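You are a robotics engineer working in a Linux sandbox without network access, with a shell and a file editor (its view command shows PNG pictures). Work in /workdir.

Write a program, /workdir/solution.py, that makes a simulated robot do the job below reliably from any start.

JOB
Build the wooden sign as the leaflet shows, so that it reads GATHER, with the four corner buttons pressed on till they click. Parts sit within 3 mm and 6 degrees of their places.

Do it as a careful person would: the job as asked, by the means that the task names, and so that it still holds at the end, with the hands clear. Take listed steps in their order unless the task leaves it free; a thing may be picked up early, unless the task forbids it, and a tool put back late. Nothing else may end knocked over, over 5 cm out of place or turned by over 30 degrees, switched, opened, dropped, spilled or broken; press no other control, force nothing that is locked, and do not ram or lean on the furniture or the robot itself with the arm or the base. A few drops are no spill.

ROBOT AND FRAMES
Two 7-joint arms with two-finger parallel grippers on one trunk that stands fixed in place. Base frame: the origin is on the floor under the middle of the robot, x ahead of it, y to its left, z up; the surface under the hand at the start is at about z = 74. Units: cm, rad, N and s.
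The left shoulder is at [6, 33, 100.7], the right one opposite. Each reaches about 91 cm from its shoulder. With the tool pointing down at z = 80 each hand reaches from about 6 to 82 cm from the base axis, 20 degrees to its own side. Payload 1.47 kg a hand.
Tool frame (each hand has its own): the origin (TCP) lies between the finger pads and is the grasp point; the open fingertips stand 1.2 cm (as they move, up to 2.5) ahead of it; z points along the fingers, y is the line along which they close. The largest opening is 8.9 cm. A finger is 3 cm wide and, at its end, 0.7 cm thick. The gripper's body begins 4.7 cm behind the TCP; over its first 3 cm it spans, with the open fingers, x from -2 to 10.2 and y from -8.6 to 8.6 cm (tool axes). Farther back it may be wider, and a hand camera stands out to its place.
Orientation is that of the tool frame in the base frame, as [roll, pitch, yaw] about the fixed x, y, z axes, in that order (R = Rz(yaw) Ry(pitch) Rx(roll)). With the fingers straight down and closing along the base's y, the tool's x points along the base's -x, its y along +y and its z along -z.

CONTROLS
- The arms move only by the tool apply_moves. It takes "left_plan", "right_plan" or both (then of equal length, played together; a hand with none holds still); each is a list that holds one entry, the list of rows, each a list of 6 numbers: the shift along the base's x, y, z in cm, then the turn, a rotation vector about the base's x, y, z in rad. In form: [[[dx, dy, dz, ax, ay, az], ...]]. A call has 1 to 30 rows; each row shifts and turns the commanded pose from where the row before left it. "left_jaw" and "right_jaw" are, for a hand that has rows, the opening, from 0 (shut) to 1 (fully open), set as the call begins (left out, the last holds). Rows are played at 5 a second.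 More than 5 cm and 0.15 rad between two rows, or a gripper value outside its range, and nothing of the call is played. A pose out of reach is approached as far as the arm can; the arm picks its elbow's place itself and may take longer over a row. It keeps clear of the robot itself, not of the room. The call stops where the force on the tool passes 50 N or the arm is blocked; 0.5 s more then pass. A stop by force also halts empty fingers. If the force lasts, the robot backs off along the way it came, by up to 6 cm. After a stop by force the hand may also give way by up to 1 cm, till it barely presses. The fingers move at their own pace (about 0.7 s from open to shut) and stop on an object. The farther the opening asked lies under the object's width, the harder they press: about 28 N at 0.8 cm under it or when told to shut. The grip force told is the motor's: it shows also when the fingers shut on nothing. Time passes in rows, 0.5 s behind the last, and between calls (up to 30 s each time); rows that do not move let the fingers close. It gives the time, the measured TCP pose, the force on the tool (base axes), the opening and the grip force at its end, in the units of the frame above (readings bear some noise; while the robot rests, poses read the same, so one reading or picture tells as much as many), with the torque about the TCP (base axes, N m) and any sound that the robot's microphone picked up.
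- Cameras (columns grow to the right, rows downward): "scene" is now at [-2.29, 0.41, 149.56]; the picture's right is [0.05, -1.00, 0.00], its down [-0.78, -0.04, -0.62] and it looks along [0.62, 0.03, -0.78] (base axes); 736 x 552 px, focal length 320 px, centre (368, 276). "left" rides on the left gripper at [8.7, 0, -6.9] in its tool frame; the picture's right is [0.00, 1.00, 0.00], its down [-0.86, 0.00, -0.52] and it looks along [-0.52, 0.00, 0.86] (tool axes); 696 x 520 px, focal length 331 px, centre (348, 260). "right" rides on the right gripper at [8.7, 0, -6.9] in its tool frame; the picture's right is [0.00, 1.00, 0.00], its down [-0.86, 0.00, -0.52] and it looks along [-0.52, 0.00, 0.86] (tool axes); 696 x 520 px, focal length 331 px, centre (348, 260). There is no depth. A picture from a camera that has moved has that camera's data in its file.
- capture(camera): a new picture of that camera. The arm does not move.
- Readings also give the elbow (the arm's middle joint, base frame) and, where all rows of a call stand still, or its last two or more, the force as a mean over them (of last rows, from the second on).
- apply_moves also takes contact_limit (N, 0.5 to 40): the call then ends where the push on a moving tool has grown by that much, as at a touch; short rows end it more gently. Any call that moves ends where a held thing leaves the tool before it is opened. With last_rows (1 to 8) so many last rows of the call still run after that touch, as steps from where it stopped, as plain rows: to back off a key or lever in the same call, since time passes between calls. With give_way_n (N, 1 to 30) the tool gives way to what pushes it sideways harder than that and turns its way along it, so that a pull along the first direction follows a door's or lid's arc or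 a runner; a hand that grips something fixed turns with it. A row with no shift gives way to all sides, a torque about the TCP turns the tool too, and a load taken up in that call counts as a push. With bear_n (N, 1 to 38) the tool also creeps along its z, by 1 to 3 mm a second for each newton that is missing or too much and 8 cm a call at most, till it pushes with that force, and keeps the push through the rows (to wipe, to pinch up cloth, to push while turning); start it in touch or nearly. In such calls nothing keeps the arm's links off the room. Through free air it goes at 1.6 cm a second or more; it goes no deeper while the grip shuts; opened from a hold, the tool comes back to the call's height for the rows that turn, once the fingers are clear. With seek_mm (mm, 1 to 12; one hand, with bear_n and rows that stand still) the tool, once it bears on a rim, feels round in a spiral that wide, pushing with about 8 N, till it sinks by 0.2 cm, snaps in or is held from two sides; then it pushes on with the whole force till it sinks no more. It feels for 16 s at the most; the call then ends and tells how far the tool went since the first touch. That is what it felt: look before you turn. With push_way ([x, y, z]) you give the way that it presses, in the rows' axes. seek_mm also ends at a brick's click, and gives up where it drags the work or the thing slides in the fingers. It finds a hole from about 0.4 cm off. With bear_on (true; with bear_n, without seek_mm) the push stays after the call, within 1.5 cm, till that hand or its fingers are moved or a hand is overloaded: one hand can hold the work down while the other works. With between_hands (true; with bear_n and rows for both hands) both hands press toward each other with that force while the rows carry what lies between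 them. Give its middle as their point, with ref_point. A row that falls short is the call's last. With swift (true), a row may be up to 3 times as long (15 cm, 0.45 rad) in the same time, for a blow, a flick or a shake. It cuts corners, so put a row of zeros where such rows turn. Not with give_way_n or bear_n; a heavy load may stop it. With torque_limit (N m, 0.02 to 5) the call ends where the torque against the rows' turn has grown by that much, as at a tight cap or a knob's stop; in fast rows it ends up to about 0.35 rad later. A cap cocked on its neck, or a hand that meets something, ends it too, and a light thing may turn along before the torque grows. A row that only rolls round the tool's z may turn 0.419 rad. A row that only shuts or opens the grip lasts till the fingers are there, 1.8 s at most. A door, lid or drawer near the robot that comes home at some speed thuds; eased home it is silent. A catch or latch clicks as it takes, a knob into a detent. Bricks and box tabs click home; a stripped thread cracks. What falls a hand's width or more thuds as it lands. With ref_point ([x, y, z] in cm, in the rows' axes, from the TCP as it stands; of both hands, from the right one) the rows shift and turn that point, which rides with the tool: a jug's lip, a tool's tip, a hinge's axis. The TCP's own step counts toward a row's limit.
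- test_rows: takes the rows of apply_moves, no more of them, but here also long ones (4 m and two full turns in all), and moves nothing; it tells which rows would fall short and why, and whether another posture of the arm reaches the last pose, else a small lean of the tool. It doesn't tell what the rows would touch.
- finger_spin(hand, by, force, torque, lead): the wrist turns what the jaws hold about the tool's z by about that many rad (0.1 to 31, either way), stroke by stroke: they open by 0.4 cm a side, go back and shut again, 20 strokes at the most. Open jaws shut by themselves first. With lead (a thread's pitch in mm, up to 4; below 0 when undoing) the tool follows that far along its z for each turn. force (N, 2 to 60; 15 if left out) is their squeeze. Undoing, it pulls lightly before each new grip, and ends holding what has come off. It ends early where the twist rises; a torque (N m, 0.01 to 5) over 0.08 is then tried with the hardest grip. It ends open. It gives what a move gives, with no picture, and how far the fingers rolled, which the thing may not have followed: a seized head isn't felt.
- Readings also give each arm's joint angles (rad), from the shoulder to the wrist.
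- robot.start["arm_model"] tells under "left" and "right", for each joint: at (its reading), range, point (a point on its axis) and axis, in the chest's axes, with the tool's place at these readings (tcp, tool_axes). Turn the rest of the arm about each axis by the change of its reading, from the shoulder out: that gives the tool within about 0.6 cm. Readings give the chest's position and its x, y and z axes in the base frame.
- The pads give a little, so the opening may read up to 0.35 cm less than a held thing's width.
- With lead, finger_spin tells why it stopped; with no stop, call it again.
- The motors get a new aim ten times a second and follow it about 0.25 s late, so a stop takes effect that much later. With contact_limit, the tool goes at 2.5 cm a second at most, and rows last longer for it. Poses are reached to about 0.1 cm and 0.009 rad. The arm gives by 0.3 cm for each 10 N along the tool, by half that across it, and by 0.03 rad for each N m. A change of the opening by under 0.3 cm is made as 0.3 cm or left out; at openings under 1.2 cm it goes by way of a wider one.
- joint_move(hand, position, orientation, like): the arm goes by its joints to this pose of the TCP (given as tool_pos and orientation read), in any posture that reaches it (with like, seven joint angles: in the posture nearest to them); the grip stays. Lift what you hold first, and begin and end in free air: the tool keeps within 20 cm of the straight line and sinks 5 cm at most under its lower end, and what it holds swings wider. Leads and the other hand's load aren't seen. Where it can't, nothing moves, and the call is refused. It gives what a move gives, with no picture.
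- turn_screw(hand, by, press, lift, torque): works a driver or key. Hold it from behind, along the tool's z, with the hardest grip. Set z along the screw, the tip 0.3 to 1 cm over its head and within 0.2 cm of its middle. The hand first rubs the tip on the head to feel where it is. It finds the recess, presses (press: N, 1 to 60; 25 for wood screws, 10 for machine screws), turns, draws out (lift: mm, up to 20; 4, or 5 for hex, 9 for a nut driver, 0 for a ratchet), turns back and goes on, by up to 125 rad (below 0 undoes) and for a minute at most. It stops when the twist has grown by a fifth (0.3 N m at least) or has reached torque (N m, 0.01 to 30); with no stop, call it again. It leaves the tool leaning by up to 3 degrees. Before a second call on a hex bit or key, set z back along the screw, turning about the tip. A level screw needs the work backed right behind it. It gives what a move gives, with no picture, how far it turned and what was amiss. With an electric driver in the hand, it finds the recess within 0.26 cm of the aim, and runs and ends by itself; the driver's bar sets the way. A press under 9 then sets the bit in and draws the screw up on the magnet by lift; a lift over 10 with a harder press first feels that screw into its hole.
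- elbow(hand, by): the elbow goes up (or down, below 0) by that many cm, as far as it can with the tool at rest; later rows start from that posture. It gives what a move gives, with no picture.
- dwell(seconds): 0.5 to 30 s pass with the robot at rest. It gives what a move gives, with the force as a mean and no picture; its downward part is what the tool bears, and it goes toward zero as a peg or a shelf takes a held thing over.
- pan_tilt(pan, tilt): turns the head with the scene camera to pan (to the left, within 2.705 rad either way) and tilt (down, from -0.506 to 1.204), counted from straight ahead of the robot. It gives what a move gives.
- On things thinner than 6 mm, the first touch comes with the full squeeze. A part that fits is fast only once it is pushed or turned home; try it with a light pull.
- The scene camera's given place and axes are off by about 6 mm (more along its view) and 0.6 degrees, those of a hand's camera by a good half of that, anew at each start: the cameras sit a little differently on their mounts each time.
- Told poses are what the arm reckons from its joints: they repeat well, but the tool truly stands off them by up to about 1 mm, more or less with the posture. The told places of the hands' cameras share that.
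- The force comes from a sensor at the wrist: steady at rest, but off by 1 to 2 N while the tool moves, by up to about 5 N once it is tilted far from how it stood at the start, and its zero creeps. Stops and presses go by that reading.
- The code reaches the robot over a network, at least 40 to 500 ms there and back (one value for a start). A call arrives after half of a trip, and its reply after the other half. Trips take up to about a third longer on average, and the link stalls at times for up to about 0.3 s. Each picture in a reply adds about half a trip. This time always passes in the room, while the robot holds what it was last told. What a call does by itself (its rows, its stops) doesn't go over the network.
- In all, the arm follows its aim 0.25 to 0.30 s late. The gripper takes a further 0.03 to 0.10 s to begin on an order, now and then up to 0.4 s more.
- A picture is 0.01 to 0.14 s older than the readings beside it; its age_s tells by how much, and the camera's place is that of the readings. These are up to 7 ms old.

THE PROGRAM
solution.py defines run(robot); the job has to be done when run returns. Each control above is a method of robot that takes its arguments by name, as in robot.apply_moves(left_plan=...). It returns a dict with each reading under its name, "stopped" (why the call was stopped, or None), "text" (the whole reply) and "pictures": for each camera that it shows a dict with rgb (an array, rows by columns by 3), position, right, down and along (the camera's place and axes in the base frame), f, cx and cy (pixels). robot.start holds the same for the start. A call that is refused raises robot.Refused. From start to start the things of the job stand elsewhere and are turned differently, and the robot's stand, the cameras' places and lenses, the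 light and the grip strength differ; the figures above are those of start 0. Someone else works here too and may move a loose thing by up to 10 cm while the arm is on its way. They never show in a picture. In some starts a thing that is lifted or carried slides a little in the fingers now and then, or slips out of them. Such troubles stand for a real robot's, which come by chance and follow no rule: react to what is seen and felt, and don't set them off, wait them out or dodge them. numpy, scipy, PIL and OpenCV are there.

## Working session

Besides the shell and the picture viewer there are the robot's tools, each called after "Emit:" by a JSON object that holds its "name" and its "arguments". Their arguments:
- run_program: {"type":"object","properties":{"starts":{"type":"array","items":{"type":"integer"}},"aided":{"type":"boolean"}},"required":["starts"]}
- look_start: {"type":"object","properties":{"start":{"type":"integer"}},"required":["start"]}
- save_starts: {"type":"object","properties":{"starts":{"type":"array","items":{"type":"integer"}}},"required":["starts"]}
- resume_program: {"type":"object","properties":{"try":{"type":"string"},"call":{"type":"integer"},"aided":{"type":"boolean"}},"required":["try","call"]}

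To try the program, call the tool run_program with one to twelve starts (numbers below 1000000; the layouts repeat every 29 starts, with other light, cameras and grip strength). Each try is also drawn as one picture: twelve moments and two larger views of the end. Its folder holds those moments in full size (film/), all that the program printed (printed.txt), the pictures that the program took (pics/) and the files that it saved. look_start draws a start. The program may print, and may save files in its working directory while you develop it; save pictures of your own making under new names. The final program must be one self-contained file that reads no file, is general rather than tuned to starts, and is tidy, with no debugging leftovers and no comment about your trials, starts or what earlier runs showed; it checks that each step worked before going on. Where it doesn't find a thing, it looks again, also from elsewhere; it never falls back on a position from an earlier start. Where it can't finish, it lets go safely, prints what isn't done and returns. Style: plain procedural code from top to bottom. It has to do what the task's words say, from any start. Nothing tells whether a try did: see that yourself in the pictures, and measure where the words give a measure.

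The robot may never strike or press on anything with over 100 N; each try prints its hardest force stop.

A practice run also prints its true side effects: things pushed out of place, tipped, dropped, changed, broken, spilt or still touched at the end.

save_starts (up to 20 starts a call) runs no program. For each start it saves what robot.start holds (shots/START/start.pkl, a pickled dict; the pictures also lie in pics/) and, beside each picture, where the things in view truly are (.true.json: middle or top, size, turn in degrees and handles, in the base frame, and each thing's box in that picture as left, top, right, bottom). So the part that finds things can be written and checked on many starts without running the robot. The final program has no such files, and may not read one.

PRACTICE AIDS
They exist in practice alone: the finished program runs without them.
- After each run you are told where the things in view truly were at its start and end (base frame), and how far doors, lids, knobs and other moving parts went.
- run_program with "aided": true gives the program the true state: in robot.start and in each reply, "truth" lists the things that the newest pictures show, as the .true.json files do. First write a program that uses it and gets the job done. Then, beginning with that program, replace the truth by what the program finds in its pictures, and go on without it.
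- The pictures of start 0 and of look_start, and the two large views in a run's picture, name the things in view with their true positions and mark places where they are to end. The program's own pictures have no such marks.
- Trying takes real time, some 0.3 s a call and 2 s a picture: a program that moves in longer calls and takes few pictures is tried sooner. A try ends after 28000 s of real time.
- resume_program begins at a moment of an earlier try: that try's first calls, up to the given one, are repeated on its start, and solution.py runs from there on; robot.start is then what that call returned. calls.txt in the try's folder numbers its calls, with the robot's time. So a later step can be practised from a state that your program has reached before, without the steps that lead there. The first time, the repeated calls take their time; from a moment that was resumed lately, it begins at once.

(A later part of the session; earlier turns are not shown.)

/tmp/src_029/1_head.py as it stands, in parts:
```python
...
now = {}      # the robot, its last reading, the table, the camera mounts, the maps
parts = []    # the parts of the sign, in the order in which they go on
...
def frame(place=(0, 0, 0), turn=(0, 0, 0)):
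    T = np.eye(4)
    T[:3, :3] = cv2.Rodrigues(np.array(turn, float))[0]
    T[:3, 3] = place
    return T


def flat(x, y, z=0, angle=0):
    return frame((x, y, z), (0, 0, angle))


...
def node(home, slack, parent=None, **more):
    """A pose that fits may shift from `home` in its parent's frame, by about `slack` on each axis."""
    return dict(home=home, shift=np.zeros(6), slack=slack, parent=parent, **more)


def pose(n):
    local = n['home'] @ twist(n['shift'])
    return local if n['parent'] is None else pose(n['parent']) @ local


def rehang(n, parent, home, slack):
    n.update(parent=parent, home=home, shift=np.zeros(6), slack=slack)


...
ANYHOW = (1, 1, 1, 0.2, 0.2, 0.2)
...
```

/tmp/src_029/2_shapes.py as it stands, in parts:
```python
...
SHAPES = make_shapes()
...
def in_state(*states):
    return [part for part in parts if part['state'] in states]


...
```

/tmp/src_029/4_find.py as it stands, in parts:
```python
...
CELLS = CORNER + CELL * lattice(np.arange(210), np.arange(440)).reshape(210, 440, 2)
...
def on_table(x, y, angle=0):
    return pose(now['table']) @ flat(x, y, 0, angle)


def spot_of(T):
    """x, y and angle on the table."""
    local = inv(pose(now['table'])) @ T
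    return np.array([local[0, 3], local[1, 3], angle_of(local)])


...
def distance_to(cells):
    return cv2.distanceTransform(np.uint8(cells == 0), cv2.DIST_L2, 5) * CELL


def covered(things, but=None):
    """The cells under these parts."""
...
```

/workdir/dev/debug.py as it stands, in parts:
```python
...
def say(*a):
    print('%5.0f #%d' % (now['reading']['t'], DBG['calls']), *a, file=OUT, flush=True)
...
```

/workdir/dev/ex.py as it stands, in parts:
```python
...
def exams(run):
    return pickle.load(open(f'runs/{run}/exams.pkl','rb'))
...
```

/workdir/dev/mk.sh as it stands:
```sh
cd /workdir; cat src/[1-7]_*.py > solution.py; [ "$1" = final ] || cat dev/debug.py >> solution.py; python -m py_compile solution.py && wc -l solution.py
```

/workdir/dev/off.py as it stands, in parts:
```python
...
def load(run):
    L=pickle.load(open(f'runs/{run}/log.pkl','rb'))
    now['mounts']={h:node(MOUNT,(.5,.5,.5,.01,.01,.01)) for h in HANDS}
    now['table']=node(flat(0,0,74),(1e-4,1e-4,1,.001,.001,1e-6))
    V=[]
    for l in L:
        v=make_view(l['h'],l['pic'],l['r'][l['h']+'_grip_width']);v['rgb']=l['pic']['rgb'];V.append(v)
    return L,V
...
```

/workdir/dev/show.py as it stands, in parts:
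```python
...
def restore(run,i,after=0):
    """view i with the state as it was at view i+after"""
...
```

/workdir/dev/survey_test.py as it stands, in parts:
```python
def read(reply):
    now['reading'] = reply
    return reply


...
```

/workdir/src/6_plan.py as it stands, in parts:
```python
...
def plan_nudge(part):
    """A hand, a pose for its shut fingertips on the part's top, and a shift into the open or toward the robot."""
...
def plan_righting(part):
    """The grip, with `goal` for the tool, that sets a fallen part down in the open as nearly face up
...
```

```bash
cd /workdir && cat src/4_find.py
```

```text
# ---------------------------------------------------------------- finding things on the table

CELL = 0.4
CORNER = np.array([24.0, -88.0])
CELLS = CORNER + CELL * lattice(np.arange(210), np.arange(440)).reshape(210, 440, 2)
TABLE_WIDTH = 120.5
TINT_WEIGHTS = np.array([1, 1, 0.35])


def on_table(x, y, angle=0):
    return pose(now['table']) @ flat(x, y, 0, angle)


def spot_of(T):
    """x, y and angle on the table."""
    local = inv(pose(now['table'])) @ T
    return np.array([local[0, 3], local[1, 3], angle_of(local)])


def lay(part, T):
    """Notes the part as lying flat on the table, and the backer with its lower edge toward the robot."""
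    x, y, angle = spot_of(T)
    rehang(part, now['table'], flat(x, y, 0, angle % np.pi - np.pi if part['kind'] == 'backer' else angle), LYING)
    part['state'] = 'loose'


def from_above(view, height):
    """The view's tints over the table's cells at this height, and which cells it shows."""
    points = apply(pose(now['table']), np.dstack([CELLS, np.full(CELLS.shape[:2], height)]))
    pixels = project(view, points)
    shown = (abs(pixels - view['centre']) < view['centre'] - 3).all(2)
    gripper = hand_boxes(view['opening']) + np.array([[-0.35], [0.35]])
    shown[shown] = ~hidden(camera(view)[:3, 3], points[shown], [(pose(view), gripper)])
    return sample(view['tint'], pixels), shown


def mosaic(views, height, kind=None):
    """For each cell at this height, how like this kind of part, or else the table, it looks in the views."""
    total, count = np.zeros(CELLS.shape[:2], np.float32), 1e-3
    for view in views:
        tints, shown = from_above(view, height)
        tints = tints - now['table tint'][view['hand']]
        total += shown * (like_part(tints, kind, view['hand']) if kind else like_table(tints))
        count = count + shown
    return (total / count).astype(np.float32)


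def likeness(tints, wanted):
    tints, wanted = tints * TINT_WEIGHTS, wanted * TINT_WEIGHTS
    size, length = norm(tints, axis=-1) + 1e-6, norm(wanted) + 1e-6
    apart = np.arccos(np.clip(tints @ wanted / size / length, -1, 1))
    return np.exp(-(apart / 0.5) ** 2 - (np.log(size / length) / 0.8) ** 2)


def like_part(tints, kind, hand):
    """Goes by the part's own tint, and by what is left of it where the camera clips bright colours."""
    red, blue, top = now['table tint'][hand] + TINTS[kind]
    logs = np.array([red, 0, blue])
    clipped = tint_of(*np.minimum(logs - logs.max() + top, np.log(258))) - now['table tint'][hand]
    return np.maximum(likeness(tints, TINTS[kind]), likeness(tints, clipped))


def like_table(tints):
    return norm(tints * (1, 0.8, 0.09), axis=2) < 0.11


def paint(grid, outline, corner=CORNER):
    cv2.fillConvexPoly(grid, cv2.convexHull(np.int32((outline[:, 1::-1] - corner[::-1]) / CELL * 16)), 1, shift=4)


def footprint(kind, spot):
    outline = SHAPES[kind]['outline']
    return apply(flat(*spot[:2], 0, spot[2]), np.c_[outline, 0 * outline[:, 0]])[:, :2]


def at_cells(grid, places):
    index = np.rint((places[..., :2] - CORNER) / CELL).astype(int).clip(0, np.array(grid.shape) - 1)
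    return grid[index[..., 0], index[..., 1]]


def distance_to(cells):
    return cv2.distanceTransform(np.uint8(cells == 0), cv2.DIST_L2, 5) * CELL


def covered(things, but=None):
    """The cells under these parts."""
    grid = np.zeros(CELLS.shape[:2], np.uint8)
    for part in things:
        if part is not but:
            paint(grid, footprint(part['kind'], spot_of(pose(part))))
    return grid


def map_table(views):
    """Learns the table's tint, its extent, and where on it something other than a part stands."""
    middle = (abs(CELLS - (65, 0)) < (20, 42)).all(2)
    now['table tint'] = {}
    for hand in HANDS:
        seen = [from_above(view, 0) for view in views if view['hand'] == hand]
        now['table tint'][hand] = np.median(np.vstack([tints[shown & middle] for tints, shown in seen]), 0)
    bare = cv2.morphologyEx(np.uint8(mosaic(views, 0) > 0.5), cv2.MORPH_OPEN, np.ones((3, 3)))
    _, labels, stats, _ = cv2.connectedComponentsWithStats(bare)
    bare = np.isin(labels, 1 + np.flatnonzero(stats[1:, cv2.CC_STAT_AREA] > 1000))
    bare &= CELLS[..., 1] < CELLS[bare][:, 1].min() + TABLE_WIDTH    # in glare, the wall on the left looks the same
    now['top'] = np.zeros(bare.shape, np.uint8)
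    paint(now['top'], CELLS[bare])
    now['bare'], now['wall'] = bare, CELLS[bare][:, 1].max()
    now['off limits'] = now['keep clear'] = np.uint8(now['top'] == 0)


def colour_matches(views, part):
    """Poses at which the colours fit the part, the best first."""
    kind, height = part['kind'], SHAPES[part['kind']]['height'] - 0.2
    if len(members(part)) > 1:
        kind, height = 'white slat', 1.8
    evidence = mosaic(views, height, kind)
    evidence *= (distance_to(covered(in_state('loose'), part)) > 0.5) & (distance_to(now['top']) < 2)
    radius = int(norm(SHAPES[kind]['half']) / CELL) + 5
    angles = np.arange(0, np.pi, 0.5 / norm(SHAPES[kind]['half']))
    scores = []
    for angle in angles:
        inside = np.zeros((2 * radius + 1, 2 * radius + 1), np.uint8)
        paint(inside, footprint(kind, (0, 0, angle)), np.full(2, -radius * CELL))
        around = abs(distance_to(inside) - 0.9) < 0.45
        scores.append(cv2.filter2D(evidence, -1, inside / inside.sum() - 0.8 * around / around.sum()))
    score, turn, matches = np.max(scores, 0), np.argmax(scores, 0), []
    while score.max() > 0.12 and len(matches) < 6:
        cell = np.unravel_index(score.argmax(), score.shape)
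        matches.append(on_table(*CELLS[cell], angles[turn[cell]]))
        score[norm(CELLS - CELLS[cell], axis=2) < 1.8] = 0
    return matches


def nearest_views(views, part, count=3):
    """The views that show the part best."""
    def worth(view):
        return len(showing(view, part)[0]) / norm(camera(view)[:3, 3] - pose(part)[:3, 3])
    return sorted(views, key=worth, reverse=True)[:count]


def home_in(views, part, any_way_round):
    """Fits a part that lies within a centimetre of where it is noted; tells how well it agrees."""
    kind, T = part['kind'], pose(part)
    size, near = norm(SHAPES[kind]['half']), np.arange(-0.8, 0.81, 0.16)
    turns = np.arange(-3, 4) * 0.17 / size if kind != 'button' else [0]
    ways = [0]
    if any_way_round and kind in OUTLINES:
        ways = np.linspace(0, 2 * np.pi, 16, endpoint=False)
    elif any_way_round and kind in ('white slat', 'teal slat'):
        ways = [0, np.pi]
    bases = [T @ flat(0, 0, 0, way) for way in ways]
    lay(part, best_pose(views, part, bases, lattice(near, near, [0], [0], [0], turns)))
    fit(views, members(part), [part], (3, 2, 1.5))
    if len(ways) > 1:
        tried = []
        for T in (pose(part), pose(part) @ flat(0, 0, 0, np.pi)):
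            lay(part, T)
            fit(views, [part], [part], (2, 1.5))
            tried.append((closeness(views, part), pose(part)))
        lay(part, max(tried, key=lambda entry: entry[0])[1])
    lay(part, pose(part))
    return agreement(views, part)


def closeness(views, part):
    """How many more of the edge samples lie snugly on the views' edges than not."""
    measured = [measure(view, part, 2) for view in views]
    return sum((np.minimum(3 * weight, 1) * np.exp(-(off / 0.7) ** 2) - 0.45).sum() for _, off, weight, _ in measured)


def search(views, part):
    """Looks for the part lying flat anywhere on the table in these views."""
    last = pose(part)
    for T in colour_matches(views, part):
        lay(part, T)
        if home_in(nearest_views(views, part), part, True) > 0.45:
            return True
    lay(part, last)
    part['state'] = 'lost'
    return False


def by_size():
    return sorted(parts, key=lambda part: -SHAPES[part['kind']]['half'].prod())


def calibrate(views):
    """Finds how the cameras sit on the hands and how high the table is, from the large parts."""
    large = []
    for part in by_size():
        if not is_small(part['kind']):
            for T in colour_matches(views, part)[:1]:
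                lay(part, T)
                large.append(part)
    rig = [now['table'], *now['mounts'].values()]
    fit(views, large, large + rig, (12, 9, 6, 4))
    for part in large:
        home_in(nearest_views(views, part), part, True)
    fit(views, large, large + rig + views, (4, 3, 2, 1.5))
    for part in large:
        if agreement(nearest_views(views, part), part) < 0.45:
            part['state'] = 'lost'


# ---------------------------------------------------------------- finding a part that has fallen

QUARTER_TURNS = [frame(turn=turn) for turn in Rotation.create_group('O').as_rotvec()]
UNKNOWN = 0.75    # the worth of a pixel at which the part may be hidden, against 1 where its colour shows


def alike(part):
    """The known parts that have about this one's colour."""
    return [other for other in in_state('loose', 'placed', 'astray')
            if other is not part and likeness(TINTS[other['kind']], TINTS[part['kind']]) > 0.1]


def stray_places(views, part):
    """The places at which the part's colour shows at any height without a known part to explain it."""
    evidence = np.max([mosaic(views, height, part['kind']) for height in (1, 2.6, 4.2)], 0)
    evidence *= (distance_to(covered(alike(part))) > 0.9) & (now['off limits'] == 0)
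    evidence = cv2.GaussianBlur(evidence ** 2, (0, 0), 0.5 * SHAPES[part['kind']]['half'][0] / CELL)
    places = []
    for _ in range(3):
        places.append(CELLS[np.unravel_index(evidence.argmax(), evidence.shape)])
        evidence[norm(CELLS - places[-1], axis=2) < 7] = 0
    return places


def worth_map(view, part):
    """For each pixel, how much better than an unknown one it suits the part."""
    solids = [(pose(other), corners) for other in alike(part) for corners in SHAPES[other['kind']]['boxes']]
    unknown = np.zeros(view['tint'].shape[:2], np.uint8)
    for T, corners in solids + [(pose(view), corners) for corners in hand_boxes(view['opening'])[1:]]:
        pixels = project(view, apply(T, lattice(*corners.T))).clip(-9999, 9999)
        cv2.fillConvexPoly(unknown, cv2.convexHull(np.int32(pixels)), 1)
    unknown = cv2.dilate(unknown, np.ones((7, 7)))
    tints, wanted = np.float32(view['tint']) - now['table tint'][view['hand']], TINTS[part['kind']]
    shaded = (norm(tints[..., :2] - wanted[:2], axis=2) < 0.6 * norm(wanted[:2])) & (tints[..., 2] < wanted[2])
    coloured = np.uint8((shaded | (like_part(tints, part['kind'], view['hand']) > 0.15)) & (unknown == 0))
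    coloured = cv2.morphologyEx(coloured, cv2.MORPH_OPEN, np.ones((5, 5)))
    apart = cv2.distanceTransform(1 - coloured, cv2.DIST_L2, 5)
    return np.float32(np.maximum(1 - np.sqrt(np.clip((apart - 1) / 50, 0, 1)), UNKNOWN * unknown) - UNKNOWN)


def colour_poses(views, part, place):
    """The poses near this place that keep the part best within its colour, found by a random climb."""
    form, count = SHAPES[part['kind']], 1000
    body = form['edges'][form['edges'][:, 2] < form['height'] + 0.01, :3]
    cloud = apply(inv(form['middle']), np.random.permutation(body)[:100])
    maps = [worth_map(view, part) for view in views]

    def worth(turns, middles):
        points = cloud @ turns.as_matrix().transpose(0, 2, 1) + middles[:, None]
        sunk = np.maximum(pose(now['table'])[2, 3] - points[..., 2].min(1), 0)
        each = [sample(image, project(view, points)).mean(1) for view, image in zip(views, maps)]
        return np.mean(each, 0) - 0.2 * sunk

    spread = (np.pi, np.pi / 2 if is_small(part['kind']) else 0.1, np.pi)
    turns = Rotation.from_euler('xyz', np.random.uniform(-1, 1, (count, 3)) * spread)
    middles = on_table(*place)[:3, 3] + np.random.uniform((-6, -6, 1), (6, 6, 4), (count, 3))
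    worths = worth(turns, middles)
    arms = norm(np.tile(form['size'], (3, 1)) * (1 - np.eye(3)), axis=1)
    for step in np.geomspace(1.2, 0.04, 120):
        new_turns = turns * Rotation.from_rotvec(np.random.randn(len(worths), 3) * step / arms)
        new_middles = middles + np.random.randn(len(worths), 3) * step
        better = worth(new_turns, new_middles) > worths
        turns = Rotation.from_quat(np.where(better[:, None], new_turns.as_quat(), turns.as_quat()))
        middles = np.where(better[:, None], new_middles, middles)
        worths = worth(turns, middles)
        best = np.argsort(-worths)[:int(len(worths) * 0.975)]
        turns, middles, worths = turns[best], middles[best], worths[best]
    return [frame(middle, turn) for middle, turn in zip(middles[worths > 0.03], turns.as_rotvec()[worths > 0.03])]


def best_way_up(views, part, middles):
    """Fits the part from each of these poses of its middle, in each way up and round that fills
    about the same room; leaves it at the best."""
    form, tried = SHAPES[part['kind']], []
    ways = [Q for Q in QUARTER_TURNS if abs(abs(Q[:3, :3]) @ form['size'] - form['size']).max() < 0.25]
    if 'rail' in part['kind']:
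        ways = [frame(turn=(roll, 0, 0)) for roll in np.arange(12) * np.pi / 6]
    for T in middles[:72 // len(ways)]:
        for Q in ways:
            rehang(part, None, T @ Q @ inv(form['middle']), ANYHOW)
            fit(views, [part], [part], (6, 4, 2.5, 1.5))
            tried.append((closeness(views, part), pose(part)))
    rehang(part, None, max(tried, key=lambda entry: entry[0])[1], ANYHOW)


def fit_anyhow(views, part, place):
    """Finds the part near this place in whatever way it lies; it is astray unless it lies flat and face up."""
    middle = SHAPES[part['kind']]['middle']
    starts = [pose(part) @ middle] if search(views, part) else []
    starts += colour_poses(views, part, place)
    if not starts:
        return False
    part['state'] = 'astray'
    best_way_up(views, part, starts)
    slides = (0,) if is_small(part['kind']) else (0, -0.6, 0.6, -1.2, 1.2)
    best_way_up(views, part, [pose(part) @ middle @ flat(slide, 0) for slide in slides])
    if agreement(views, part) < 0.5 or at_cells(now['off limits'], pose(part)[:3, 3]):
        part['state'] = 'lost'
    elif misfit(part, on_table(*spot_of(pose(part)))) < 0.35 and pose(part)[2, 2] > 0.9:
        lay(part, pose(part))
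    return part['state'] != 'lost'
```

```bash
cd /workdir && cat > dev/cover.py <<'E'
import sys; sys.argv=sys.argv[:1]+sys.argv[1:]
args=sys.argv[1:]; sys.argv=sys.argv[:1]
exec(open('dev/show.py').read())
restore('029_start167',166)
_,now['off limits'],now['top']=pickle.load(open('runs/029_start167/exams.pkl','rb'))
now['wall']=CELLS[now['top']>0][:,1].max()
now['keep clear']=np.uint8(distance_to(covered([parts[0]]))<1.2)
for p in parts[1:]:
    if p['state']!='placed': p['state']='lost'
kind=args[0]
part=node(np.eye(4),ANYHOW,kind=kind,state='astray',failures=0); parts.append(part)
form=SHAPES[kind]
for place in [(80.7,-13.4),(84,0),(83,30),(82,-55),(78,62),(76,-42)]:
    out=[]
    for roll in (np.pi/2,np.pi):
        for yaw in (0,0.8,1.57):
            R=frame(turn=(roll,0,0)); h=abs(R[2,:3])@form['size']
            rehang(part,None,on_table(*place,yaw)@flat(0,0,h)@R@inv(form['middle']),ANYHOW)
            g=plan_righting(part); n=plan_nudge(part) if g is None else None
            out.append('R' if g else 'n(%.0f,%.0f)'%tuple(n[2][:2]) if n else '---')
    print(kind,place,out,'wall',now['wall'],flush=True)
E
nproc; for k in "short rail" "long rail" "teal slat" button G; do python dev/cover.py "$k" > "/tmp/cov_$k.txt" 2>&1 & done; wait; cat /tmp/cov_*.txt
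```

```text
2
G (80.7, -13.4) ['R', 'R', 'R', 'R', 'R', 'R'] wall 70.80000000000001
G (84, 0) ['R', 'R', 'R', 'R', 'R', 'R'] wall 70.80000000000001
G (83, 30) ['R', 'R', 'R', 'R', 'R', 'R'] wall 70.80000000000001
G (82, -55) ['R', 'R', 'R', 'R', 'R', 'R'] wall 70.80000000000001
G (78, 62) ['R', 'R', 'R', 'R', 'R', 'R'] wall 70.80000000000001
G (76, -42) ['R', 'R', 'R', 'R', 'R', 'R'] wall 70.80000000000001
button (80.7, -13.4) ['R', 'R', 'R', 'R', 'R', 'R'] wall 70.80000000000001
button (84, 0) ['R', 'R', 'R', 'R', 'R', 'R'] wall 70.80000000000001
button (83, 30) ['R', 'R', 'R', 'R', 'R', 'R'] wall 70.80000000000001
button (82, -55) ['R', 'R', 'R', 'R', 'R', 'R'] wall 70.80000000000001
button (78, 62) ['R', 'R', 'R', 'R', 'R', 'R'] wall 70.80000000000001
button (76, -42) ['R', 'R', 'R', 'R', 'R', 'R'] wall 70.80000000000001
long rail (80.7, -13.4) ['R', 'R', 'n(-3,-1)', 'R', 'R', 'n(-3,-1)'] wall 70.80000000000001
long rail (84, 0) ['R', 'R', 'n(-3,-2)', 'R', 'R', 'n(-3,-2)'] wall 70.80000000000001
long rail (83, 30) ['R', 'R', 'n(-4,0)', 'R', 'R', 'n(-4,0)'] wall 70.80000000000001
long rail (82, -55) ['R', 'n(-1,3)', 'n(-1,3)', 'R', 'n(-1,3)', 'n(-1,3)'] wall 70.80000000000001
long rail (78, 62) ['R', 'R', 'n(-2,-3)', 'R', 'R', 'n(-2,-3)'] wall 70.80000000000001
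long rail (76, -42) ['R', 'R', 'R', 'R', 'R', 'R'] wall 70.80000000000001
short rail (80.7, -13.4) ['R', 'R', 'n(-3,-1)', 'R', 'R', 'n(-3,-1)'] wall 70.80000000000001
short rail (84, 0) ['n(-3,-1)', 'n(-3,-2)', 'n(-3,-2)', 'n(-3,-1)', 'n(-3,-1)', 'n(-3,-2)'] wall 70.80000000000001
short rail (83, 30) ['R', 'R', 'n(-4,0)', 'R', 'R', 'n(-4,0)'] wall 70.80000000000001
short rail (82, -55) ['R', 'n(-1,3)', 'n(-1,3)', 'R', 'n(-1,3)', 'n(-1,3)'] wall 70.80000000000001
short rail (78, 62) ['R', 'R', 'n(-3,-1)', 'R', 'R', 'n(-3,-1)'] wall 70.80000000000001
short rail (76, -42) ['R', 'R', 'R', 'R', 'R', 'R'] wall 70.80000000000001
teal slat (80.7, -13.4) ['R', 'R', 'n(-3,-1)', 'R', 'R', 'n(-3,-1)'] wall 70.80000000000001
teal slat (84, 0) ['R', 'R', 'n(-3,-2)', 'R', 'R', 'n(-3,-2)'] wall 70.80000000000001
teal slat (83, 30) ['R', 'R', 'n(-4,0)', 'R', 'R', 'n(-4,0)'] wall 70.80000000000001
teal slat (82, -55) ['R', 'n(-1,3)', 'n(-1,3)', 'R', 'n(-1,3)', 'n(-1,3)'] wall 70.80000000000001
teal slat (78, 62) ['R', 'R', 'n(-2,-3)', 'R', 'R', 'n(-2,-3)'] wall 70.80000000000001
teal slat (76, -42) ['R', 'R', 'R', 'R', 'R', 'R'] wall 70.80000000000001
```

```bash
cd /workdir && cat > dev/inject.py <<'E'
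# continues an earlier try from its logged state
def prepare(slots):
    run, i = '/workdir/runs/029_start167/', 166
    st = pickle.load(open(run + 'log.pkl', 'rb'))[i]['state']
    now['mounts'], now['table'], now['table tint'] = st['mounts'], st['table'], st['tint']
    parts[:] = st['parts']
    _, now['off limits'], now['top'] = pickle.load(open(run + 'exams.pkl', 'rb'))
    now['keep clear'] = now['off limits']
    now['wall'] = CELLS[now['top'] > 0][:, 1].max()
    now['site'] = spot_of(pose(parts[0]))
    for slot in slots:
        for part in in_state('placed'):
            if part['kind'] == slot['kind'] and norm((part['home'] - slot['place'])[:3, 3]) < 0.1:
                slot['part'] = part
    for part in parts: part['failures'] = 0
    say([(p['kind'], p['state']) for p in parts])
    return True
_make_slots = make_slots
def make_slots(): return _make_slots()[:7]
E
sh dev/mk.sh; sed -n 538,545p runs/029_start167/calls.txt | cut -c1-200
```

```text
1911 solution.py
538 985.0 s apply_moves
539 985.1 s capture
540 990.4 s apply_moves
541 992.0 s joint_move
542 1007.7 s apply_moves
543 1007.9 s capture
544 1010.4 s apply_moves
545 1010.6 s capture
```

Emit:
{"name": "resume_program", "arguments": {"try": "029_start167", "call": 541}}

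```text
start 167: the program ran to its end; ended at 1436 s after 206 calls; force stops 0; side effects: none; picture: runs/030_start167/film.png
truly, at the start (base frame, cm): sign backer middle [64.8, 11.5, 76.2], turned -93.0 degrees; teal slat middle [58.4, 33.9, 74.5], turned -1.0 degrees; long frame rail middle [45.6, 8.8, 74.8], turned -88.0 degrees; short frame rail middle [78.3, -12.7, 74.8], turned 172.0 degrees; teal slat middle [62.0, 58.4, 74.5], turned 146.0 degrees; long frame rail middle [52.6, 10.3, 74.8], turned -86.0 degrees; short frame rail middle [59.1, -16.3, 74.8], turned -98.0 degrees; red letter middle [44.2, -22.3, 74.8], turned 2.0 degrees; orange letter middle [45.5, -15.5, 74.8], turned -87.0 degrees; yellow letter middle [52.2, -29.5, 74.8], turned 107.0 degrees; green letter middle [87.8, -35.0, 74.8], turned 180.0 degrees; blue letter middle [63.8, -36.4, 74.8], turned -131.0 degrees; purple letter middle [71.4, -14.8, 74.8], turned 55.0 degrees; white slat middle [62.0, 41.4, 74.8], turned 0.0 degrees; gold corner button middle [82.2, 15.1, 74.8], turned -70.0 degrees; gold corner button middle [70.9, -23.3, 74.8], turned 130.0 degrees
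truly, at the end (base frame, cm): sign backer middle [49.2, 5.6, 76.2], turned -89.0 degrees; teal slat middle [54.2, 5.7, 75.4], turned 91.0 degrees; long frame rail middle [42.7, 5.5, 76.7], turned -89.0 degrees; short frame rail middle [49.4, -9.4, 76.7], turned 91.0 degrees; teal slat middle [44.2, 5.6, 75.4], turned -89.0 degrees; long frame rail middle [55.7, 5.7, 76.7], turned -89.0 degrees; short frame rail middle [48.9, 20.6, 76.7], turned -89.0 degrees; red letter middle [44.2, -22.3, 74.8], turned 2.0 degrees; orange letter middle [45.5, -15.5, 74.8], turned -87.0 degrees; yellow letter middle [52.2, -29.5, 74.8], turned 107.0 degrees; green letter middle [87.8, -35.0, 74.8], turned 180.0 degrees; blue letter middle [63.8, -36.4, 74.8], turned -131.0 degrees; purple letter middle [71.4, -14.8, 74.8], turned 55.0 degrees; white slat middle [49.2, 5.6, 75.7], turned -89.0 degrees; gold corner button middle [82.2, 15.1, 74.8], turned -70.0 degrees; gold corner button middle [70.9, -23.3, 74.8], turned 130.0 degrees
The sign is built and reads GATHER.
  NO RIGHTING PLAN short rail
NUDGE short rail [ 79.897 -13.315  -2.016] ('right', array([ 81.128, -13.39 ,  78.782]), array([ 0.389, -0.   
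placed 7 pics 61 cpu 51
```

```bash
cd /workdir && cut -c1-230 runs/030_start167/dbg.txt | grep -v -E "home_in|search" | head -60
```

```text
  996 #4 [('backer', 'loose'), ('white slat', 'placed'), ('teal slat', 'placed'), ('teal slat', 'placed'), ('long rail', 'placed'), ('long rail', 'placed'), ('short rail', 'lost'), ('short rail', 'placed'), ('button', 'loose'), ('
 1129 #74   EXAMINED short rail astray v [28, 29, 30, 31] mid [ 80.693 -13.39   74.959] up [ 0.996 -0.093  0.004] agree 0.74 []
 1129 #74   NO RIGHTING PLAN short rail
 1129 #74 NUDGE short rail [ 79.897 -13.315  -2.016] ('right', array([ 81.128, -13.39 ,  78.782]), array([ 0.389, -0.   , -0.921]), array([-3.031, -1.75 ,  0.   ]))
 1150 #76   play right 8 [-0.012  0.04  -7.438 -0.006 -0.004  0.004] {'contact_limit': 12} z 79.38 F [-0.8, 0.0, 0.0] T [-0.02, -0.13, -0.02] w 0.0 
 1153 #77   play right 9 [ 0.   0.  -0.8  0.   0.   0. ] {'contact_limit': 12} z 78.82 F [-2.4, -0.7, 4.0] T [0.03, -0.08, 0.0] w 0.0 
 1157 #78   play right 12 [-3.031 -1.75   0.     0.     0.     0.   ] {'contact_limit': 24} z 78.9 F [-0.3, 1.3, 3.2] T [-0.01, -0.14, -0.04] w 0.0 
 1215 #111   EXAMINED short rail astray v [40, 41, 42, 43] mid [ 78.267 -15.058  74.95 ] up [ 0.995 -0.101  0.004] agree 0.84 []
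 1215 #111 RIGHTING short rail right at [ 77.736 -20.208  77.131] z [ 0.034  0.294 -0.955] goal [ 61.323 -13.134  77.143] z [ 0.039  0.293 -0.955] tip 90 -> 90 cost 1.9
 1235 #113   play right 6 [-0.015  0.033 -7.999 -0.002  0.002  0.   ] {'contact_limit': 12} z 79.58 F [-0.5, -0.1, 0.7] T [-0.03, -0.08, -0.06] w 3.35 
 1238 #114   play right 9 [-0.074  0.002 -2.449  0.     0.002 -0.001] {'contact_limit': 12} z 77.19 F [-0.4, -0.2, 0.6] T [-0.01, -0.06, -0.04] w 3.35 
 1240 #116   jaw right 0 1.6
 1271 #125   play left 7 [-0.043 -0.021 -6.959  0.004 -0.     0.002] {'contact_limit': 12} z 93.21 F [0.3, 0.0, -1.7] T [0.0, 0.04, 0.02] w 3.52 
 1273 #127   jaw left 0 2.0
 1304 #139   play left 15 [ 0.   0.  -5.6  0.   0.   0. ] {'contact_limit': 12} z 77.52 F [0.3, -0.1, -1.5] T [0.02, 0.04, 0.02] w 2.0 
 1306 #140   play left 7 [ 0.   0.  -0.7  0.   0.   0. ] {'contact_limit': 6.0} z 77.13 F [-0.9, 0.8, 3.1] T [-0.04, 0.13, 0.01] w 2.0 
 1314 #146   put_down short rail True
 1343 #160   EXAMINED short rail loose v [45, 46, 47, 48] mid [62.033  6.056 74.769] up [-0. -0.  1.] agree 0.93 []
 1343 #160 PICK short rail left [62.033  6.056  1.703] hold [ 0.196 -0.     3.292] tilt 0.25 askew False cost 0.9 0.0 open 3.2 False 0
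 1365 #166   play left 7 [ 0.  0. -2.  0.  0.  0.] {'contact_limit': 12} z 77.22 F [1.0, -0.5, -1.5] T [0.01, 0.13, -0.03] w 3.16 
 1367 #168   jaw left 0 2.0
 1369 #169   picked short rail 2.0 [0.347, 0.567, 0.047, 1.696, 0.274, 0.77, -1.241]
 1375 #173   study True v [51] err [ 0.051 -0.024  4.295] [ 0.25 -0.26  0.11] inhand [0.022 0.005 0.004] [ 0.08  0.15 -0.16] agree 0.86 0.96 sign [ 49.241   5.625 -89.221]
 1377 #175   study True v [52] err [ 0.075 -0.106  2.985] [ 0.18 -0.38  0.11] inhand [ 0.018  0.005 -0.004] [ 0.01  0.05 -0.17] agree 0.83 0.95 sign [ 49.234   5.638 -89.258]
 1379 #177   study True v [53] err [0.034 0.001 2.992] [0.16 0.12 0.14] inhand [ 0.023  0.006 -0.008] [ 0.03  0.04 -0.17] agree 0.85 0.95 sign [ 49.24    5.642 -89.255]
 1381 #179   study True v [54] err [0.007 0.027 2.172] [ 0.19 -0.07  0.14] inhand [ 0.021  0.008 -0.024] [ 0.07 -0.13 -0.17] agree 0.89 0.95 sign [ 49.215   5.637 -89.266]
 1394 #181   play left 56 [ 0.   0.  -2.2  0.   0.   0. ] {'contact_limit': 12} z 79.14 F [0.7, 0.5, -1.7] T [-0.05, 0.09, -0.01] w 2.0 
 1394 #182   study True v [55] err [-0.02   0.029  0.063] [0.04 0.48 0.12] inhand [0.032 0.01  0.006] [-0.08  0.31 -0.24] agree 0.89 0.88 sign [ 49.234   5.608 -89.258]
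 1402 #188   study True v [56] err [-0.019  0.014 -0.004] [-1.14 -0.35  0.17] inhand [-0.019  0.014 -0.004] [-1.14 -0.35  0.17] agree 0.78 0.87 sign [ 49.219   5.615 -89.276]
 1402 #188   put_on short rail True
 1431 #202 INSPECT v 57 ['wh 0.98', 'te 0.99', 'te 0.99', 'lo 0.94', 'lo 0.93', 'sh 0.92', 'sh 0.88']
```

```bash
cd /workdir && mv dev/inject.py dev/inject_resume.py && sh dev/mk.sh && df -h /workdir | tail -1 && du -sh runs | tail -1
```

```text
1911 solution.py
/dev/vda        252G   20G   62G  24% /
18G	runs
```

Emit:
{"name": "run_program", "arguments": {"starts": [300,301,302,303,304,305,306,307]}}

```text
start 300: the program ran to its end; ended at 1138 s after 721 calls; force stops 0; side effects: none; picture: runs/031_start300/film.png
truly, at the start (base frame, cm): sign backer middle [69.0, -5.4, 76.2], turned -87.0 degrees; teal slat middle [61.6, 17.9, 74.5], turned 0.0 degrees; long frame rail middle [43.2, -11.2, 74.8], turned 93.0 degrees; short frame rail middle [67.5, -26.6, 74.8], turned -94.0 degrees; teal slat middle [59.8, 38.4, 74.5], turned 178.0 degrees; long frame rail middle [52.2, -2.7, 74.8], turned -88.0 degrees; short frame rail middle [64.7, -37.1, 74.8], turned 28.0 degrees; red letter middle [55.7, -41.9, 74.8], turned -92.0 degrees; orange letter middle [50.1, -24.7, 74.8], turned 106.0 degrees; yellow letter middle [46.2, -42.6, 74.8], turned 19.0 degrees; green letter middle [48.5, -54.3, 74.8], turned 102.0 degrees; blue letter middle [79.9, -39.1, 74.8], turned -128.0 degrees; purple letter middle [47.0, -33.6, 74.8], turned -130.0 degrees; white slat middle [63.2, 27.6, 74.8], turned 2.0 degrees; gold corner button middle [40.6, -41.8, 74.8], turned 59.0 degrees; gold corner button middle [72.9, -34.7, 74.8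], turned -120.0 degrees
truly, at the end (base frame, cm): sign backer middle [55.2, -3.9, 76.2], turned -89.0 degrees; teal slat middle [50.2, -3.9, 75.4], turned -89.0 degrees; long frame rail middle [61.7, -3.8, 76.7], turned -89.0 degrees; short frame rail middle [55.3, -18.8, 76.7], turned -89.0 degrees; teal slat middle [60.2, -3.8, 75.4], turned 91.0 degrees; long frame rail middle [48.7, -3.9, 76.7], turned 91.0 degrees; short frame rail middle [55.1, 11.2, 76.7], turned 91.0 degrees; red letter middle [55.1, 7.7, 76.7], turned -89.0 degrees; orange letter middle [55.2, 3.0, 76.7], turned -89.0 degrees; yellow letter middle [55.3, -1.5, 76.7], turned -89.0 degrees; green letter middle [55.3, -6.1, 76.7], turned -89.0 degrees; blue letter middle [55.4, -10.7, 76.7], turned -89.0 degrees; purple letter middle [55.4, -15.3, 76.7], turned -89.0 degrees; white slat middle [55.3, -3.8, 75.7], turned -89.0 degrees; gold corner button middle [61.9, -18.8, 78.4], turned -10.0 degrees; gold corner button middle [48.9, -18.9, 78.4], turned -150.0 degrees
The sign is built and reads GATHER.

placed 17 pics 220 cpu 86

start 301: the program ran to its end; ended at 1560 s after 790 calls; force stops 0; side effects: none; picture: runs/031_start301/film.png
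truly, at the start (base frame, cm): sign backer middle [70.4, 4.2, 76.2], turned -85.0 degrees; teal slat middle [65.6, 29.4, 74.5], turned -5.0 degrees; long frame rail middle [44.5, 9.5, 74.8], turned -98.0 degrees; short frame rail middle [66.7, -18.3, 74.8], turned -83.0 degrees; teal slat middle [63.2, 51.0, 74.5], turned -159.0 degrees; long frame rail middle [51.7, 6.0, 74.8], turned -90.0 degrees; short frame rail middle [74.4, -28.9, 74.8], turned -75.0 degrees; red letter middle [68.4, -39.6, 74.8], turned -155.0 degrees; orange letter middle [49.1, -40.1, 74.8], turned 172.0 degrees; yellow letter middle [42.5, -40.4, 74.8], turned -85.0 degrees; green letter middle [43.1, -13.0, 74.8], turned 110.0 degrees; blue letter middle [51.6, -15.8, 74.8], turned -145.0 degrees; purple letter middle [46.3, -24.8, 74.8], turned -61.0 degrees; white slat middle [65.8, 37.9, 74.8], turned -1.0 degrees; gold corner button middle [57.3, 5.9, 74.8], turned -88.0 degrees; gold corner button middle [78.9, -17.6, 74.8], turned -26.0 degrees
truly, at the end (base frame, cm): sign backer middle [52.4, 5.6, 76.2], turned -80.0 degrees; teal slat middle [47.5, 4.7, 75.4], turned -80.0 degrees; long frame rail middle [46.0, 4.4, 76.7], turned -80.0 degrees; short frame rail middle [55.0, -9.1, 76.7], turned -80.0 degrees; teal slat middle [57.3, 6.5, 75.4], turned 100.0 degrees; long frame rail middle [58.8, 6.7, 76.7], turned 100.0 degrees; short frame rail middle [49.7, 20.4, 76.7], turned -80.0 degrees; red letter middle [50.4, 16.9, 76.7], turned -80.0 degrees; orange letter middle [51.2, 12.4, 76.7], turned -80.0 degrees; yellow letter middle [52.0, 7.8, 76.7], turned -80.0 degrees; green letter middle [52.8, 3.4, 76.7], turned -80.0 degrees; blue letter middle [53.7, -1.2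, 76.7], turned -80.0 degrees; purple letter middle [54.4, -5.7, 76.7], turned -80.0 degrees; white slat middle [52.4, 5.6, 75.7], turned -80.0 degrees; gold corner button middle [56.2, 21.5, 78.4], turned 145.0 degrees; gold corner button middle [61.4, -8.0, 78.4], turned -100.0 degrees
The sign is built and reads GATHER.
  put_down button False
TIDY button loose
  SINK FAILED short rail
placed 17 pics 232 cpu 102

start 302: the program ran to its end; ended at 1251 s after 753 calls; force stops 0; side effects: none; picture: runs/031_start302/film.png
truly, at the start (base frame, cm): sign backer middle [64.3, 10.5, 76.2], turned -93.0 degrees; teal slat middle [63.1, 35.1, 74.5], turned -176.0 degrees; long frame rail middle [44.4, 11.4, 74.8], turned -96.0 degrees; short frame rail middle [65.8, -9.2, 74.8], turned -89.0 degrees; teal slat middle [69.9, 60.5, 74.5], turned -159.0 degrees; long frame rail middle [50.7, 13.0, 74.8], turned -87.0 degrees; short frame rail middle [77.5, 0.5, 74.8], turned -8.0 degrees; red letter middle [44.9, -10.1, 74.8], turned 140.0 degrees; orange letter middle [57.8, -41.2, 74.8], turned -2.0 degrees; yellow letter middle [61.2, -17.9, 74.8], turned 107.0 degrees; green letter middle [55.9, -33.8, 74.8], turned 84.0 degrees; blue letter middle [88.7, -19.6, 74.8], turned -23.0 degrees; purple letter middle [72.8, -41.0, 74.8], turned 151.0 degrees; white slat middle [61.0, 45.8, 74.8], turned 6.0 degrees; gold corner button middle [65.1, -29.7, 74.8], turned -56.0 degrees; gold corner button middle [82.5, -28.4, 74.8], turned 107.0 degrees
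truly, at the end (base frame, cm): sign backer middle [58.0, 3.9, 76.2], turned -90.0 degrees; teal slat middle [63.0, 3.9, 75.4], turned 90.0 degrees; long frame rail middle [64.5, 3.9, 76.7], turned 90.0 degrees; short frame rail middle [58.0, 18.8, 76.7], turned -90.0 degrees; teal slat middle [53.0, 3.8, 75.4], turned -90.0 degrees; long frame rail middle [51.5, 3.9, 76.7], turned -90.0 degrees; short frame rail middle [58.0, -11.1, 76.7], turned -90.0 degrees; red letter middle [57.9, 15.3, 76.7], turned -90.0 degrees; orange letter middle [57.9, 10.7, 76.7], turned -90.0 degrees; yellow letter middle [58.0, 6.1, 76.7], turned -90.0 degrees; green letter middle [58.0, 1.6, 76.7], turned -90.0 degrees; blue letter middle [58.0, -3.1, 76.7], turned -90.0 degrees; purple letter middle [58.0, -7.7, 76.7], turned -90.0 degrees; white slat middle [58.0, 3.8, 75.7], turned -90.0 degrees; gold corner button middle [51.5, 18.9, 78.4], turned -53.0 degrees; gold corner button middle [64.5, -11.1, 78.4], turned 73.0 degrees
The sign is built and reads GATHER.

placed 17 pics 219 cpu 86

start 303: the program ran to its end; ended at 1414 s after 856 calls; force stops 0; side effects: none; picture: runs/031_start303/film.png
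truly, at the start (base frame, cm): sign backer middle [67.8, 9.2, 76.2], turned -92.0 degrees; teal slat middle [60.2, 29.5, 74.5], turned 0.0 degrees; long frame rail middle [41.8, 6.1, 74.8], turned -95.0 degrees; short frame rail middle [80.5, -16.0, 74.8], turned 173.0 degrees; teal slat middle [57.7, 50.4, 74.5], turned 7.0 degrees; long frame rail middle [51.1, 3.4, 74.8], turned 75.0 degrees; short frame rail middle [74.4, -16.8, 74.8], turned 2.0 degrees; red letter middle [45.4, -43.1, 74.8], turned -65.0 degrees; orange letter middle [47.4, -30.8, 74.8], turned -84.0 degrees; yellow letter middle [81.4, -28.5, 74.8], turned 141.0 degrees; green letter middle [69.5, -28.4, 74.8], turned 98.0 degrees; blue letter middle [56.9, -40.9, 74.8], turned -75.0 degrees; purple letter middle [67.6, -12.7, 74.8], turned -123.0 degrees; white slat middle [66.1, 38.0, 74.8], turned -6.0 degrees; gold corner button middle [61.0, -20.0, 74.8], turned -76.0 degrees; gold corner button middle [52.4, -19.0, 74.8], turned 98.0 degrees
truly, at the end (base frame, cm): sign backer middle [49.1, -0.4, 76.2], turned -90.0 degrees; teal slat middle [54.1, -0.4, 75.4], turned 90.0 degrees; long frame rail middle [55.6, -0.4, 76.7], turned -90.0 degrees; short frame rail middle [49.1, -15.4, 76.7], turned 90.0 degrees; teal slat middle [44.1, -0.5, 75.4], turned -90.0 degrees; long frame rail middle [42.5, -0.4, 76.7], turned -90.0 degrees; short frame rail middle [49.0, 14.6, 76.7], turned -90.0 degrees; red letter middle [49.0, 11.1, 76.7], turned -90.0 degrees; orange letter middle [49.1, 6.5, 76.7], turned -90.0 degrees; yellow letter middle [49.1, 1.9, 76.7], turned -90.0 degrees; green letter middle [49.1, -2.6, 76.7], turned -90.0 degrees; blue letter middle [49.1, -7.2, 76.7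], turned -90.0 degrees; purple letter middle [49.1, -11.8, 76.7], turned -90.0 degrees; white slat middle [49.1, -0.4, 75.7], turned -90.0 degrees; gold corner button middle [55.6, 14.6, 78.4], turned -97.0 degrees; gold corner button middle [42.6, -15.4, 78.4], turned -94.0 degrees
The sign is built and reads GATHER.
  SLIP ['short rail'] [74.4, -16.94, 83.53]
PICK FAILED short rail 0.0 [0.176, 0.977, -0.038, 0.965, 0.295, 1.19, -1.574]
TIDY short rail held
placed 17 pics 254 cpu 111

start 304: the program ran to its end; ended at 1787 s after 951 calls; force stops 0; side effects: none; picture: runs/031_start304/film.png
truly, at the start (base frame, cm): sign backer middle [74.1, 11.5, 76.2], turned -90.0 degrees; teal slat middle [59.9, 10.8, 74.5], turned -94.0 degrees; long frame rail middle [45.5, 17.6, 74.8], turned -89.0 degrees; short frame rail middle [60.1, -39.9, 74.8], turned 46.0 degrees; teal slat middle [66.7, 56.6, 74.5], turned -180.0 degrees; long frame rail middle [50.9, 18.9, 74.8], turned -85.0 degrees; short frame rail middle [68.3, -19.0, 74.8], turned -88.0 degrees; red letter middle [46.4, -3.7, 74.8], turned -165.0 degrees; orange letter middle [55.5, -20.3, 74.8], turned -69.0 degrees; yellow letter middle [63.0, -27.3, 74.8], turned 100.0 degrees; green letter middle [55.2, -28.0, 74.8], turned -77.0 degrees; blue letter middle [47.3, -38.9, 74.8], turned 111.0 degrees; purple letter middle [45.5, -25.2, 74.8], turned 174.0 degrees; white slat middle [62.4, 43.4, 74.8], turned -2.0 degrees; gold corner button middle [71.0, -14.6, 74.8], turned -38.0 degrees; gold corner button middle [67.2, -10.1, 74.8], turned 0.0 degrees
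truly, at the end (base frame, cm): sign backer middle [49.1, 1.7, 76.2], turned -90.0 degrees; teal slat middle [54.1, 1.8, 75.4], turned 90.0 degrees; long frame rail middle [42.6, 1.7, 76.7], turned -90.0 degrees; short frame rail middle [49.0, 16.7, 76.7], turned 90.0 degrees; teal slat middle [44.1, 1.7, 75.4], turned -90.0 degrees; long frame rail middle [55.6, 1.8, 76.7], turned -90.0 degrees; short frame rail middle [49.2, -13.3, 76.7], turned -90.0 degrees; red letter middle [49.1, 13.2, 76.7], turned -90.0 degrees; orange letter middle [49.1, 8.6, 76.7], turned -90.0 degrees; yellow letter middle [49.1, 4.0, 76.7], turned -90.0 degrees; green letter middle [49.2, -0.6, 76.7], turned -90.0 degrees; blue letter middle [49.1, -5.2, 76.7], turned -89.0 degrees; purple letter middle [49.2, -9.9, 76.7], turned -90.0 degrees; white slat middle [49.1, 1.7, 75.7], turned -90.0 degrees; gold corner button middle [55.5, 16.8, 78.4], turned 2.0 degrees; gold corner button middle [42.5, 16.7, 78.4], turned 155.0 degrees
The sign is built and reads GATHER.
  SLIP ['long rail'] [42.95, 38.44, 83.03]
  TRAVEL SHORT left [42.92 25.   83.1 ] [ 0.03 13.44 -0.07] [0.004 0.    0.001] [-0.215, -0.082, 0.072, 2.574,
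  put_on long rail False
TIDY long rail held
  SLIP ['long rail'] [62.17, 49.97, 83.13]
PICK FAILED long rail 0.0 [-0.115, 0.545, -0.211, 1.712, 0.145, 0.895, -0.398]
TIDY long rail held
placed 17 pics 263 cpu 152

start 305: the program ran to its end; ended at 1301 s after 794 calls; force stops 0; side effects: none; picture: runs/031_start305/film.png
truly, at the start (base frame, cm): sign backer middle [67.3, -0.2, 76.2], turned -92.0 degrees; teal slat middle [70.5, 23.1, 74.5], turned 1.0 degrees; long frame rail middle [49.9, 4.8, 74.8], turned -85.0 degrees; short frame rail middle [55.7, -47.8, 74.8], turned 78.0 degrees; teal slat middle [63.7, 48.1, 74.5], turned 163.0 degrees; long frame rail middle [56.7, -0.8, 74.8], turned -90.0 degrees; short frame rail middle [78.1, -30.0, 74.8], turned 82.0 degrees; red letter middle [59.9, -30.8, 74.8], turned -80.0 degrees; orange letter middle [57.2, -20.9, 74.8], turned 84.0 degrees; yellow letter middle [73.7, -40.6, 74.8], turned 153.0 degrees; green letter middle [51.8, -37.9, 74.8], turned -101.0 degrees; blue letter middle [65.6, -21.5, 74.8], turned -72.0 degrees; purple letter middle [50.3, -28.7, 74.8], turned -84.0 degrees; white slat middle [68.5, 33.4, 74.8], turned -9.0 degrees; gold corner button middle [79.6, -35.8, 74.8], turned -62.0 degrees; gold corner button middle [80.7, -17.0, 74.8], turned 179.0 degrees
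truly, at the end (base frame, cm): sign backer middle [54.1, 1.7, 76.2], turned -90.0 degrees; teal slat middle [59.2, 1.7, 75.4], turned 90.0 degrees; long frame rail middle [47.6, 1.7, 76.7], turned -90.0 degrees; short frame rail middle [54.1, 16.7, 76.7], turned 90.0 degrees; teal slat middle [49.1, 1.7, 75.4], turned -90.0 degrees; long frame rail middle [60.7, 1.8, 76.7], turned -90.0 degrees; short frame rail middle [54.2, -13.3, 76.7], turned 90.0 degrees; red letter middle [54.1, 13.2, 76.7], turned -90.0 degrees; orange letter middle [54.2, 8.6, 76.7], turned -90.0 degrees; yellow letter middle [54.2, 4.0, 76.7], turned -90.0 degrees; green letter middle [54.2, -0.6, 76.7], turned -90.0 degrees; blue letter middle [54.2, -5.2, 76.7], turned -90.0 degrees; purple letter middle [54.2, -9.8, 76.7], turned -90.0 degrees; white slat middle [54.2, 1.7, 75.7], turned -90.0 degrees; gold corner button middle [60.6, 16.8, 78.4], turned 1.0 degrees; gold corner button middle [47.7, -13.3, 78.4], turned 148.0 degrees
The sign is built and reads GATHER.
PICK FAILED long rail 3.17 [-0.12, 0.883, -0.138, 1.255, 0.124, 1.009, -0.014]
TIDY long rail loose
placed 17 pics 243 cpu 111

start 306: the program ran to its end; ended at 1233 s after 758 calls; force stops 0; side effects: none; picture: runs/031_start306/film.png
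truly, at the start (base frame, cm): sign backer middle [65.7, 3.3, 76.2], turned -91.0 degrees; teal slat middle [60.2, 24.5, 74.5], turned 0.0 degrees; long frame rail middle [44.4, 1.9, 74.8], turned -92.0 degrees; short frame rail middle [73.0, -20.2, 74.8], turned -108.0 degrees; teal slat middle [64.1, 43.3, 74.5], turned -16.0 degrees; long frame rail middle [49.0, 1.7, 74.8], turned -88.0 degrees; short frame rail middle [73.3, -32.5, 74.8], turned 39.0 degrees; red letter middle [78.3, -7.9, 74.8], turned 41.0 degrees; orange letter middle [54.9, -22.8, 74.8], turned -95.0 degrees; yellow letter middle [58.3, -39.4, 74.8], turned 165.0 degrees; green letter middle [57.3, -30.4, 74.8], turned 110.0 degrees; blue letter middle [44.8, -45.5, 74.8], turned -141.0 degrees; purple letter middle [45.0, -34.1, 74.8], turned -114.0 degrees; white slat middle [57.6, 31.3, 74.8], turned -1.0 degrees; gold corner button middle [51.3, -31.1, 74.8], turned -178.0 degrees; gold corner button middle [41.1, -18.9, 74.8], turned 92.0 degrees
truly, at the end (base frame, cm): sign backer middle [60.0, -2.3, 76.2], turned -90.0 degrees; teal slat middle [65.0, -2.3, 75.4], turned 90.0 degrees; long frame rail middle [66.5, -2.3, 76.7], turned 90.0 degrees; short frame rail middle [60.1, 12.7, 76.7], turned 90.0 degrees; teal slat middle [55.0, -2.2, 75.4], turned -90.0 degrees; long frame rail middle [53.4, -2.3, 76.7], turned -90.0 degrees; short frame rail middle [59.9, -17.3, 76.7], turned 90.0 degrees; red letter middle [60.0, 9.1, 76.7], turned -90.0 degrees; orange letter middle [60.1, 4.6, 76.7], turned -91.0 degrees; yellow letter middle [60.0, 0.0, 76.7], turned -90.0 degrees; green letter middle [60.0, -4.6, 76.7], turned -90.0 degrees; blue letter middle [60.0, -9.2,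 76.7], turned -90.0 degrees; purple letter middle [60.0, -13.8, 76.7], turned -90.0 degrees; white slat middle [60.0, -2.3, 75.7], turned -90.0 degrees; gold corner button middle [66.6, 12.7, 78.4], turned -57.0 degrees; gold corner button middle [66.4, -17.3, 78.4], turned -119.0 degrees
The sign is built and reads GATHER.
PICK FAILED button 3.17 [0.651, 0.784, 0.428, 1.504, -0.375, 0.939, 0.178]
TIDY button loose
placed 17 pics 223 cpu 97

start 307: the program ran to its end; ended at 1282 s after 779 calls; force stops 0; side effects: none; picture: runs/031_start307/film.png
truly, at the start (base frame, cm): sign backer middle [63.3, 17.2, 76.2], turned -84.0 degrees; teal slat middle [66.3, 42.4, 74.5], turned 9.0 degrees; long frame rail middle [46.7, 19.2, 74.8], turned -93.0 degrees; short frame rail middle [59.3, -11.5, 74.8], turned 3.0 degrees; teal slat middle [66.3, 63.5, 74.5], turned 177.0 degrees; long frame rail middle [51.7, 16.0, 74.8], turned -90.0 degrees; short frame rail middle [63.6, -23.4, 74.8], turned 91.0 degrees; red letter middle [77.6, -9.3, 74.8], turned 33.0 degrees; orange letter middle [61.1, -30.7, 74.8], turned 162.0 degrees; yellow letter middle [48.2, -23.4, 74.8], turned -138.0 degrees; green letter middle [43.4, -13.1, 74.8], turned 29.0 degrees; blue letter middle [77.5, 9.6, 74.8], turned -111.0 degrees; purple letter middle [52.4, -9.1, 74.8], turned -54.0 degrees; white slat middle [57.4, 54.0, 74.8], turned -5.0 degrees; gold corner button middle [43.5, -1.8, 74.8], turned 36.0 degrees; gold corner button middle [46.7, -35.0, 74.8], turned 106.0 degrees
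truly, at the end (base frame, cm): sign backer middle [58.4, -4.4, 76.2], turned -90.0 degrees; teal slat middle [53.4, -4.4, 75.4], turned -90.0 degrees; long frame rail middle [64.9, -4.3, 76.7], turned 90.0 degrees; short frame rail middle [58.2, 10.6, 76.7], turned -90.0 degrees; teal slat middle [63.4, -4.3, 75.4], turned 90.0 degrees; long frame rail middle [51.8, -4.4, 76.7], turned -90.0 degrees; short frame rail middle [58.5, -19.4, 76.7], turned 91.0 degrees; red letter middle [58.3, 7.0, 76.7], turned -90.0 degrees; orange letter middle [58.4, 2.5, 76.7], turned -90.0 degrees; yellow letter middle [58.4, -2.1, 76.7], turned -90.0 degrees; green letter middle [58.4, -6.7, 76.7], turned -90.0 degrees; blue letter middle [58.5, -11.3, 76.7], turned -89.0 degrees; purple letter middle [58.5, -16.0, 76.7], turned -89.0 degrees; white slat middle [58.4, -4.4, 75.7], turned -90.0 degrees; gold corner button middle [51.8, 10.6, 78.4], turned 19.0 degrees; gold corner button middle [52.0, -19.4, 78.4], turned 12.0 degrees
The sign is built and reads GATHER.
  SINK FAILED short rail
placed 17 pics 229 cpu 92
```

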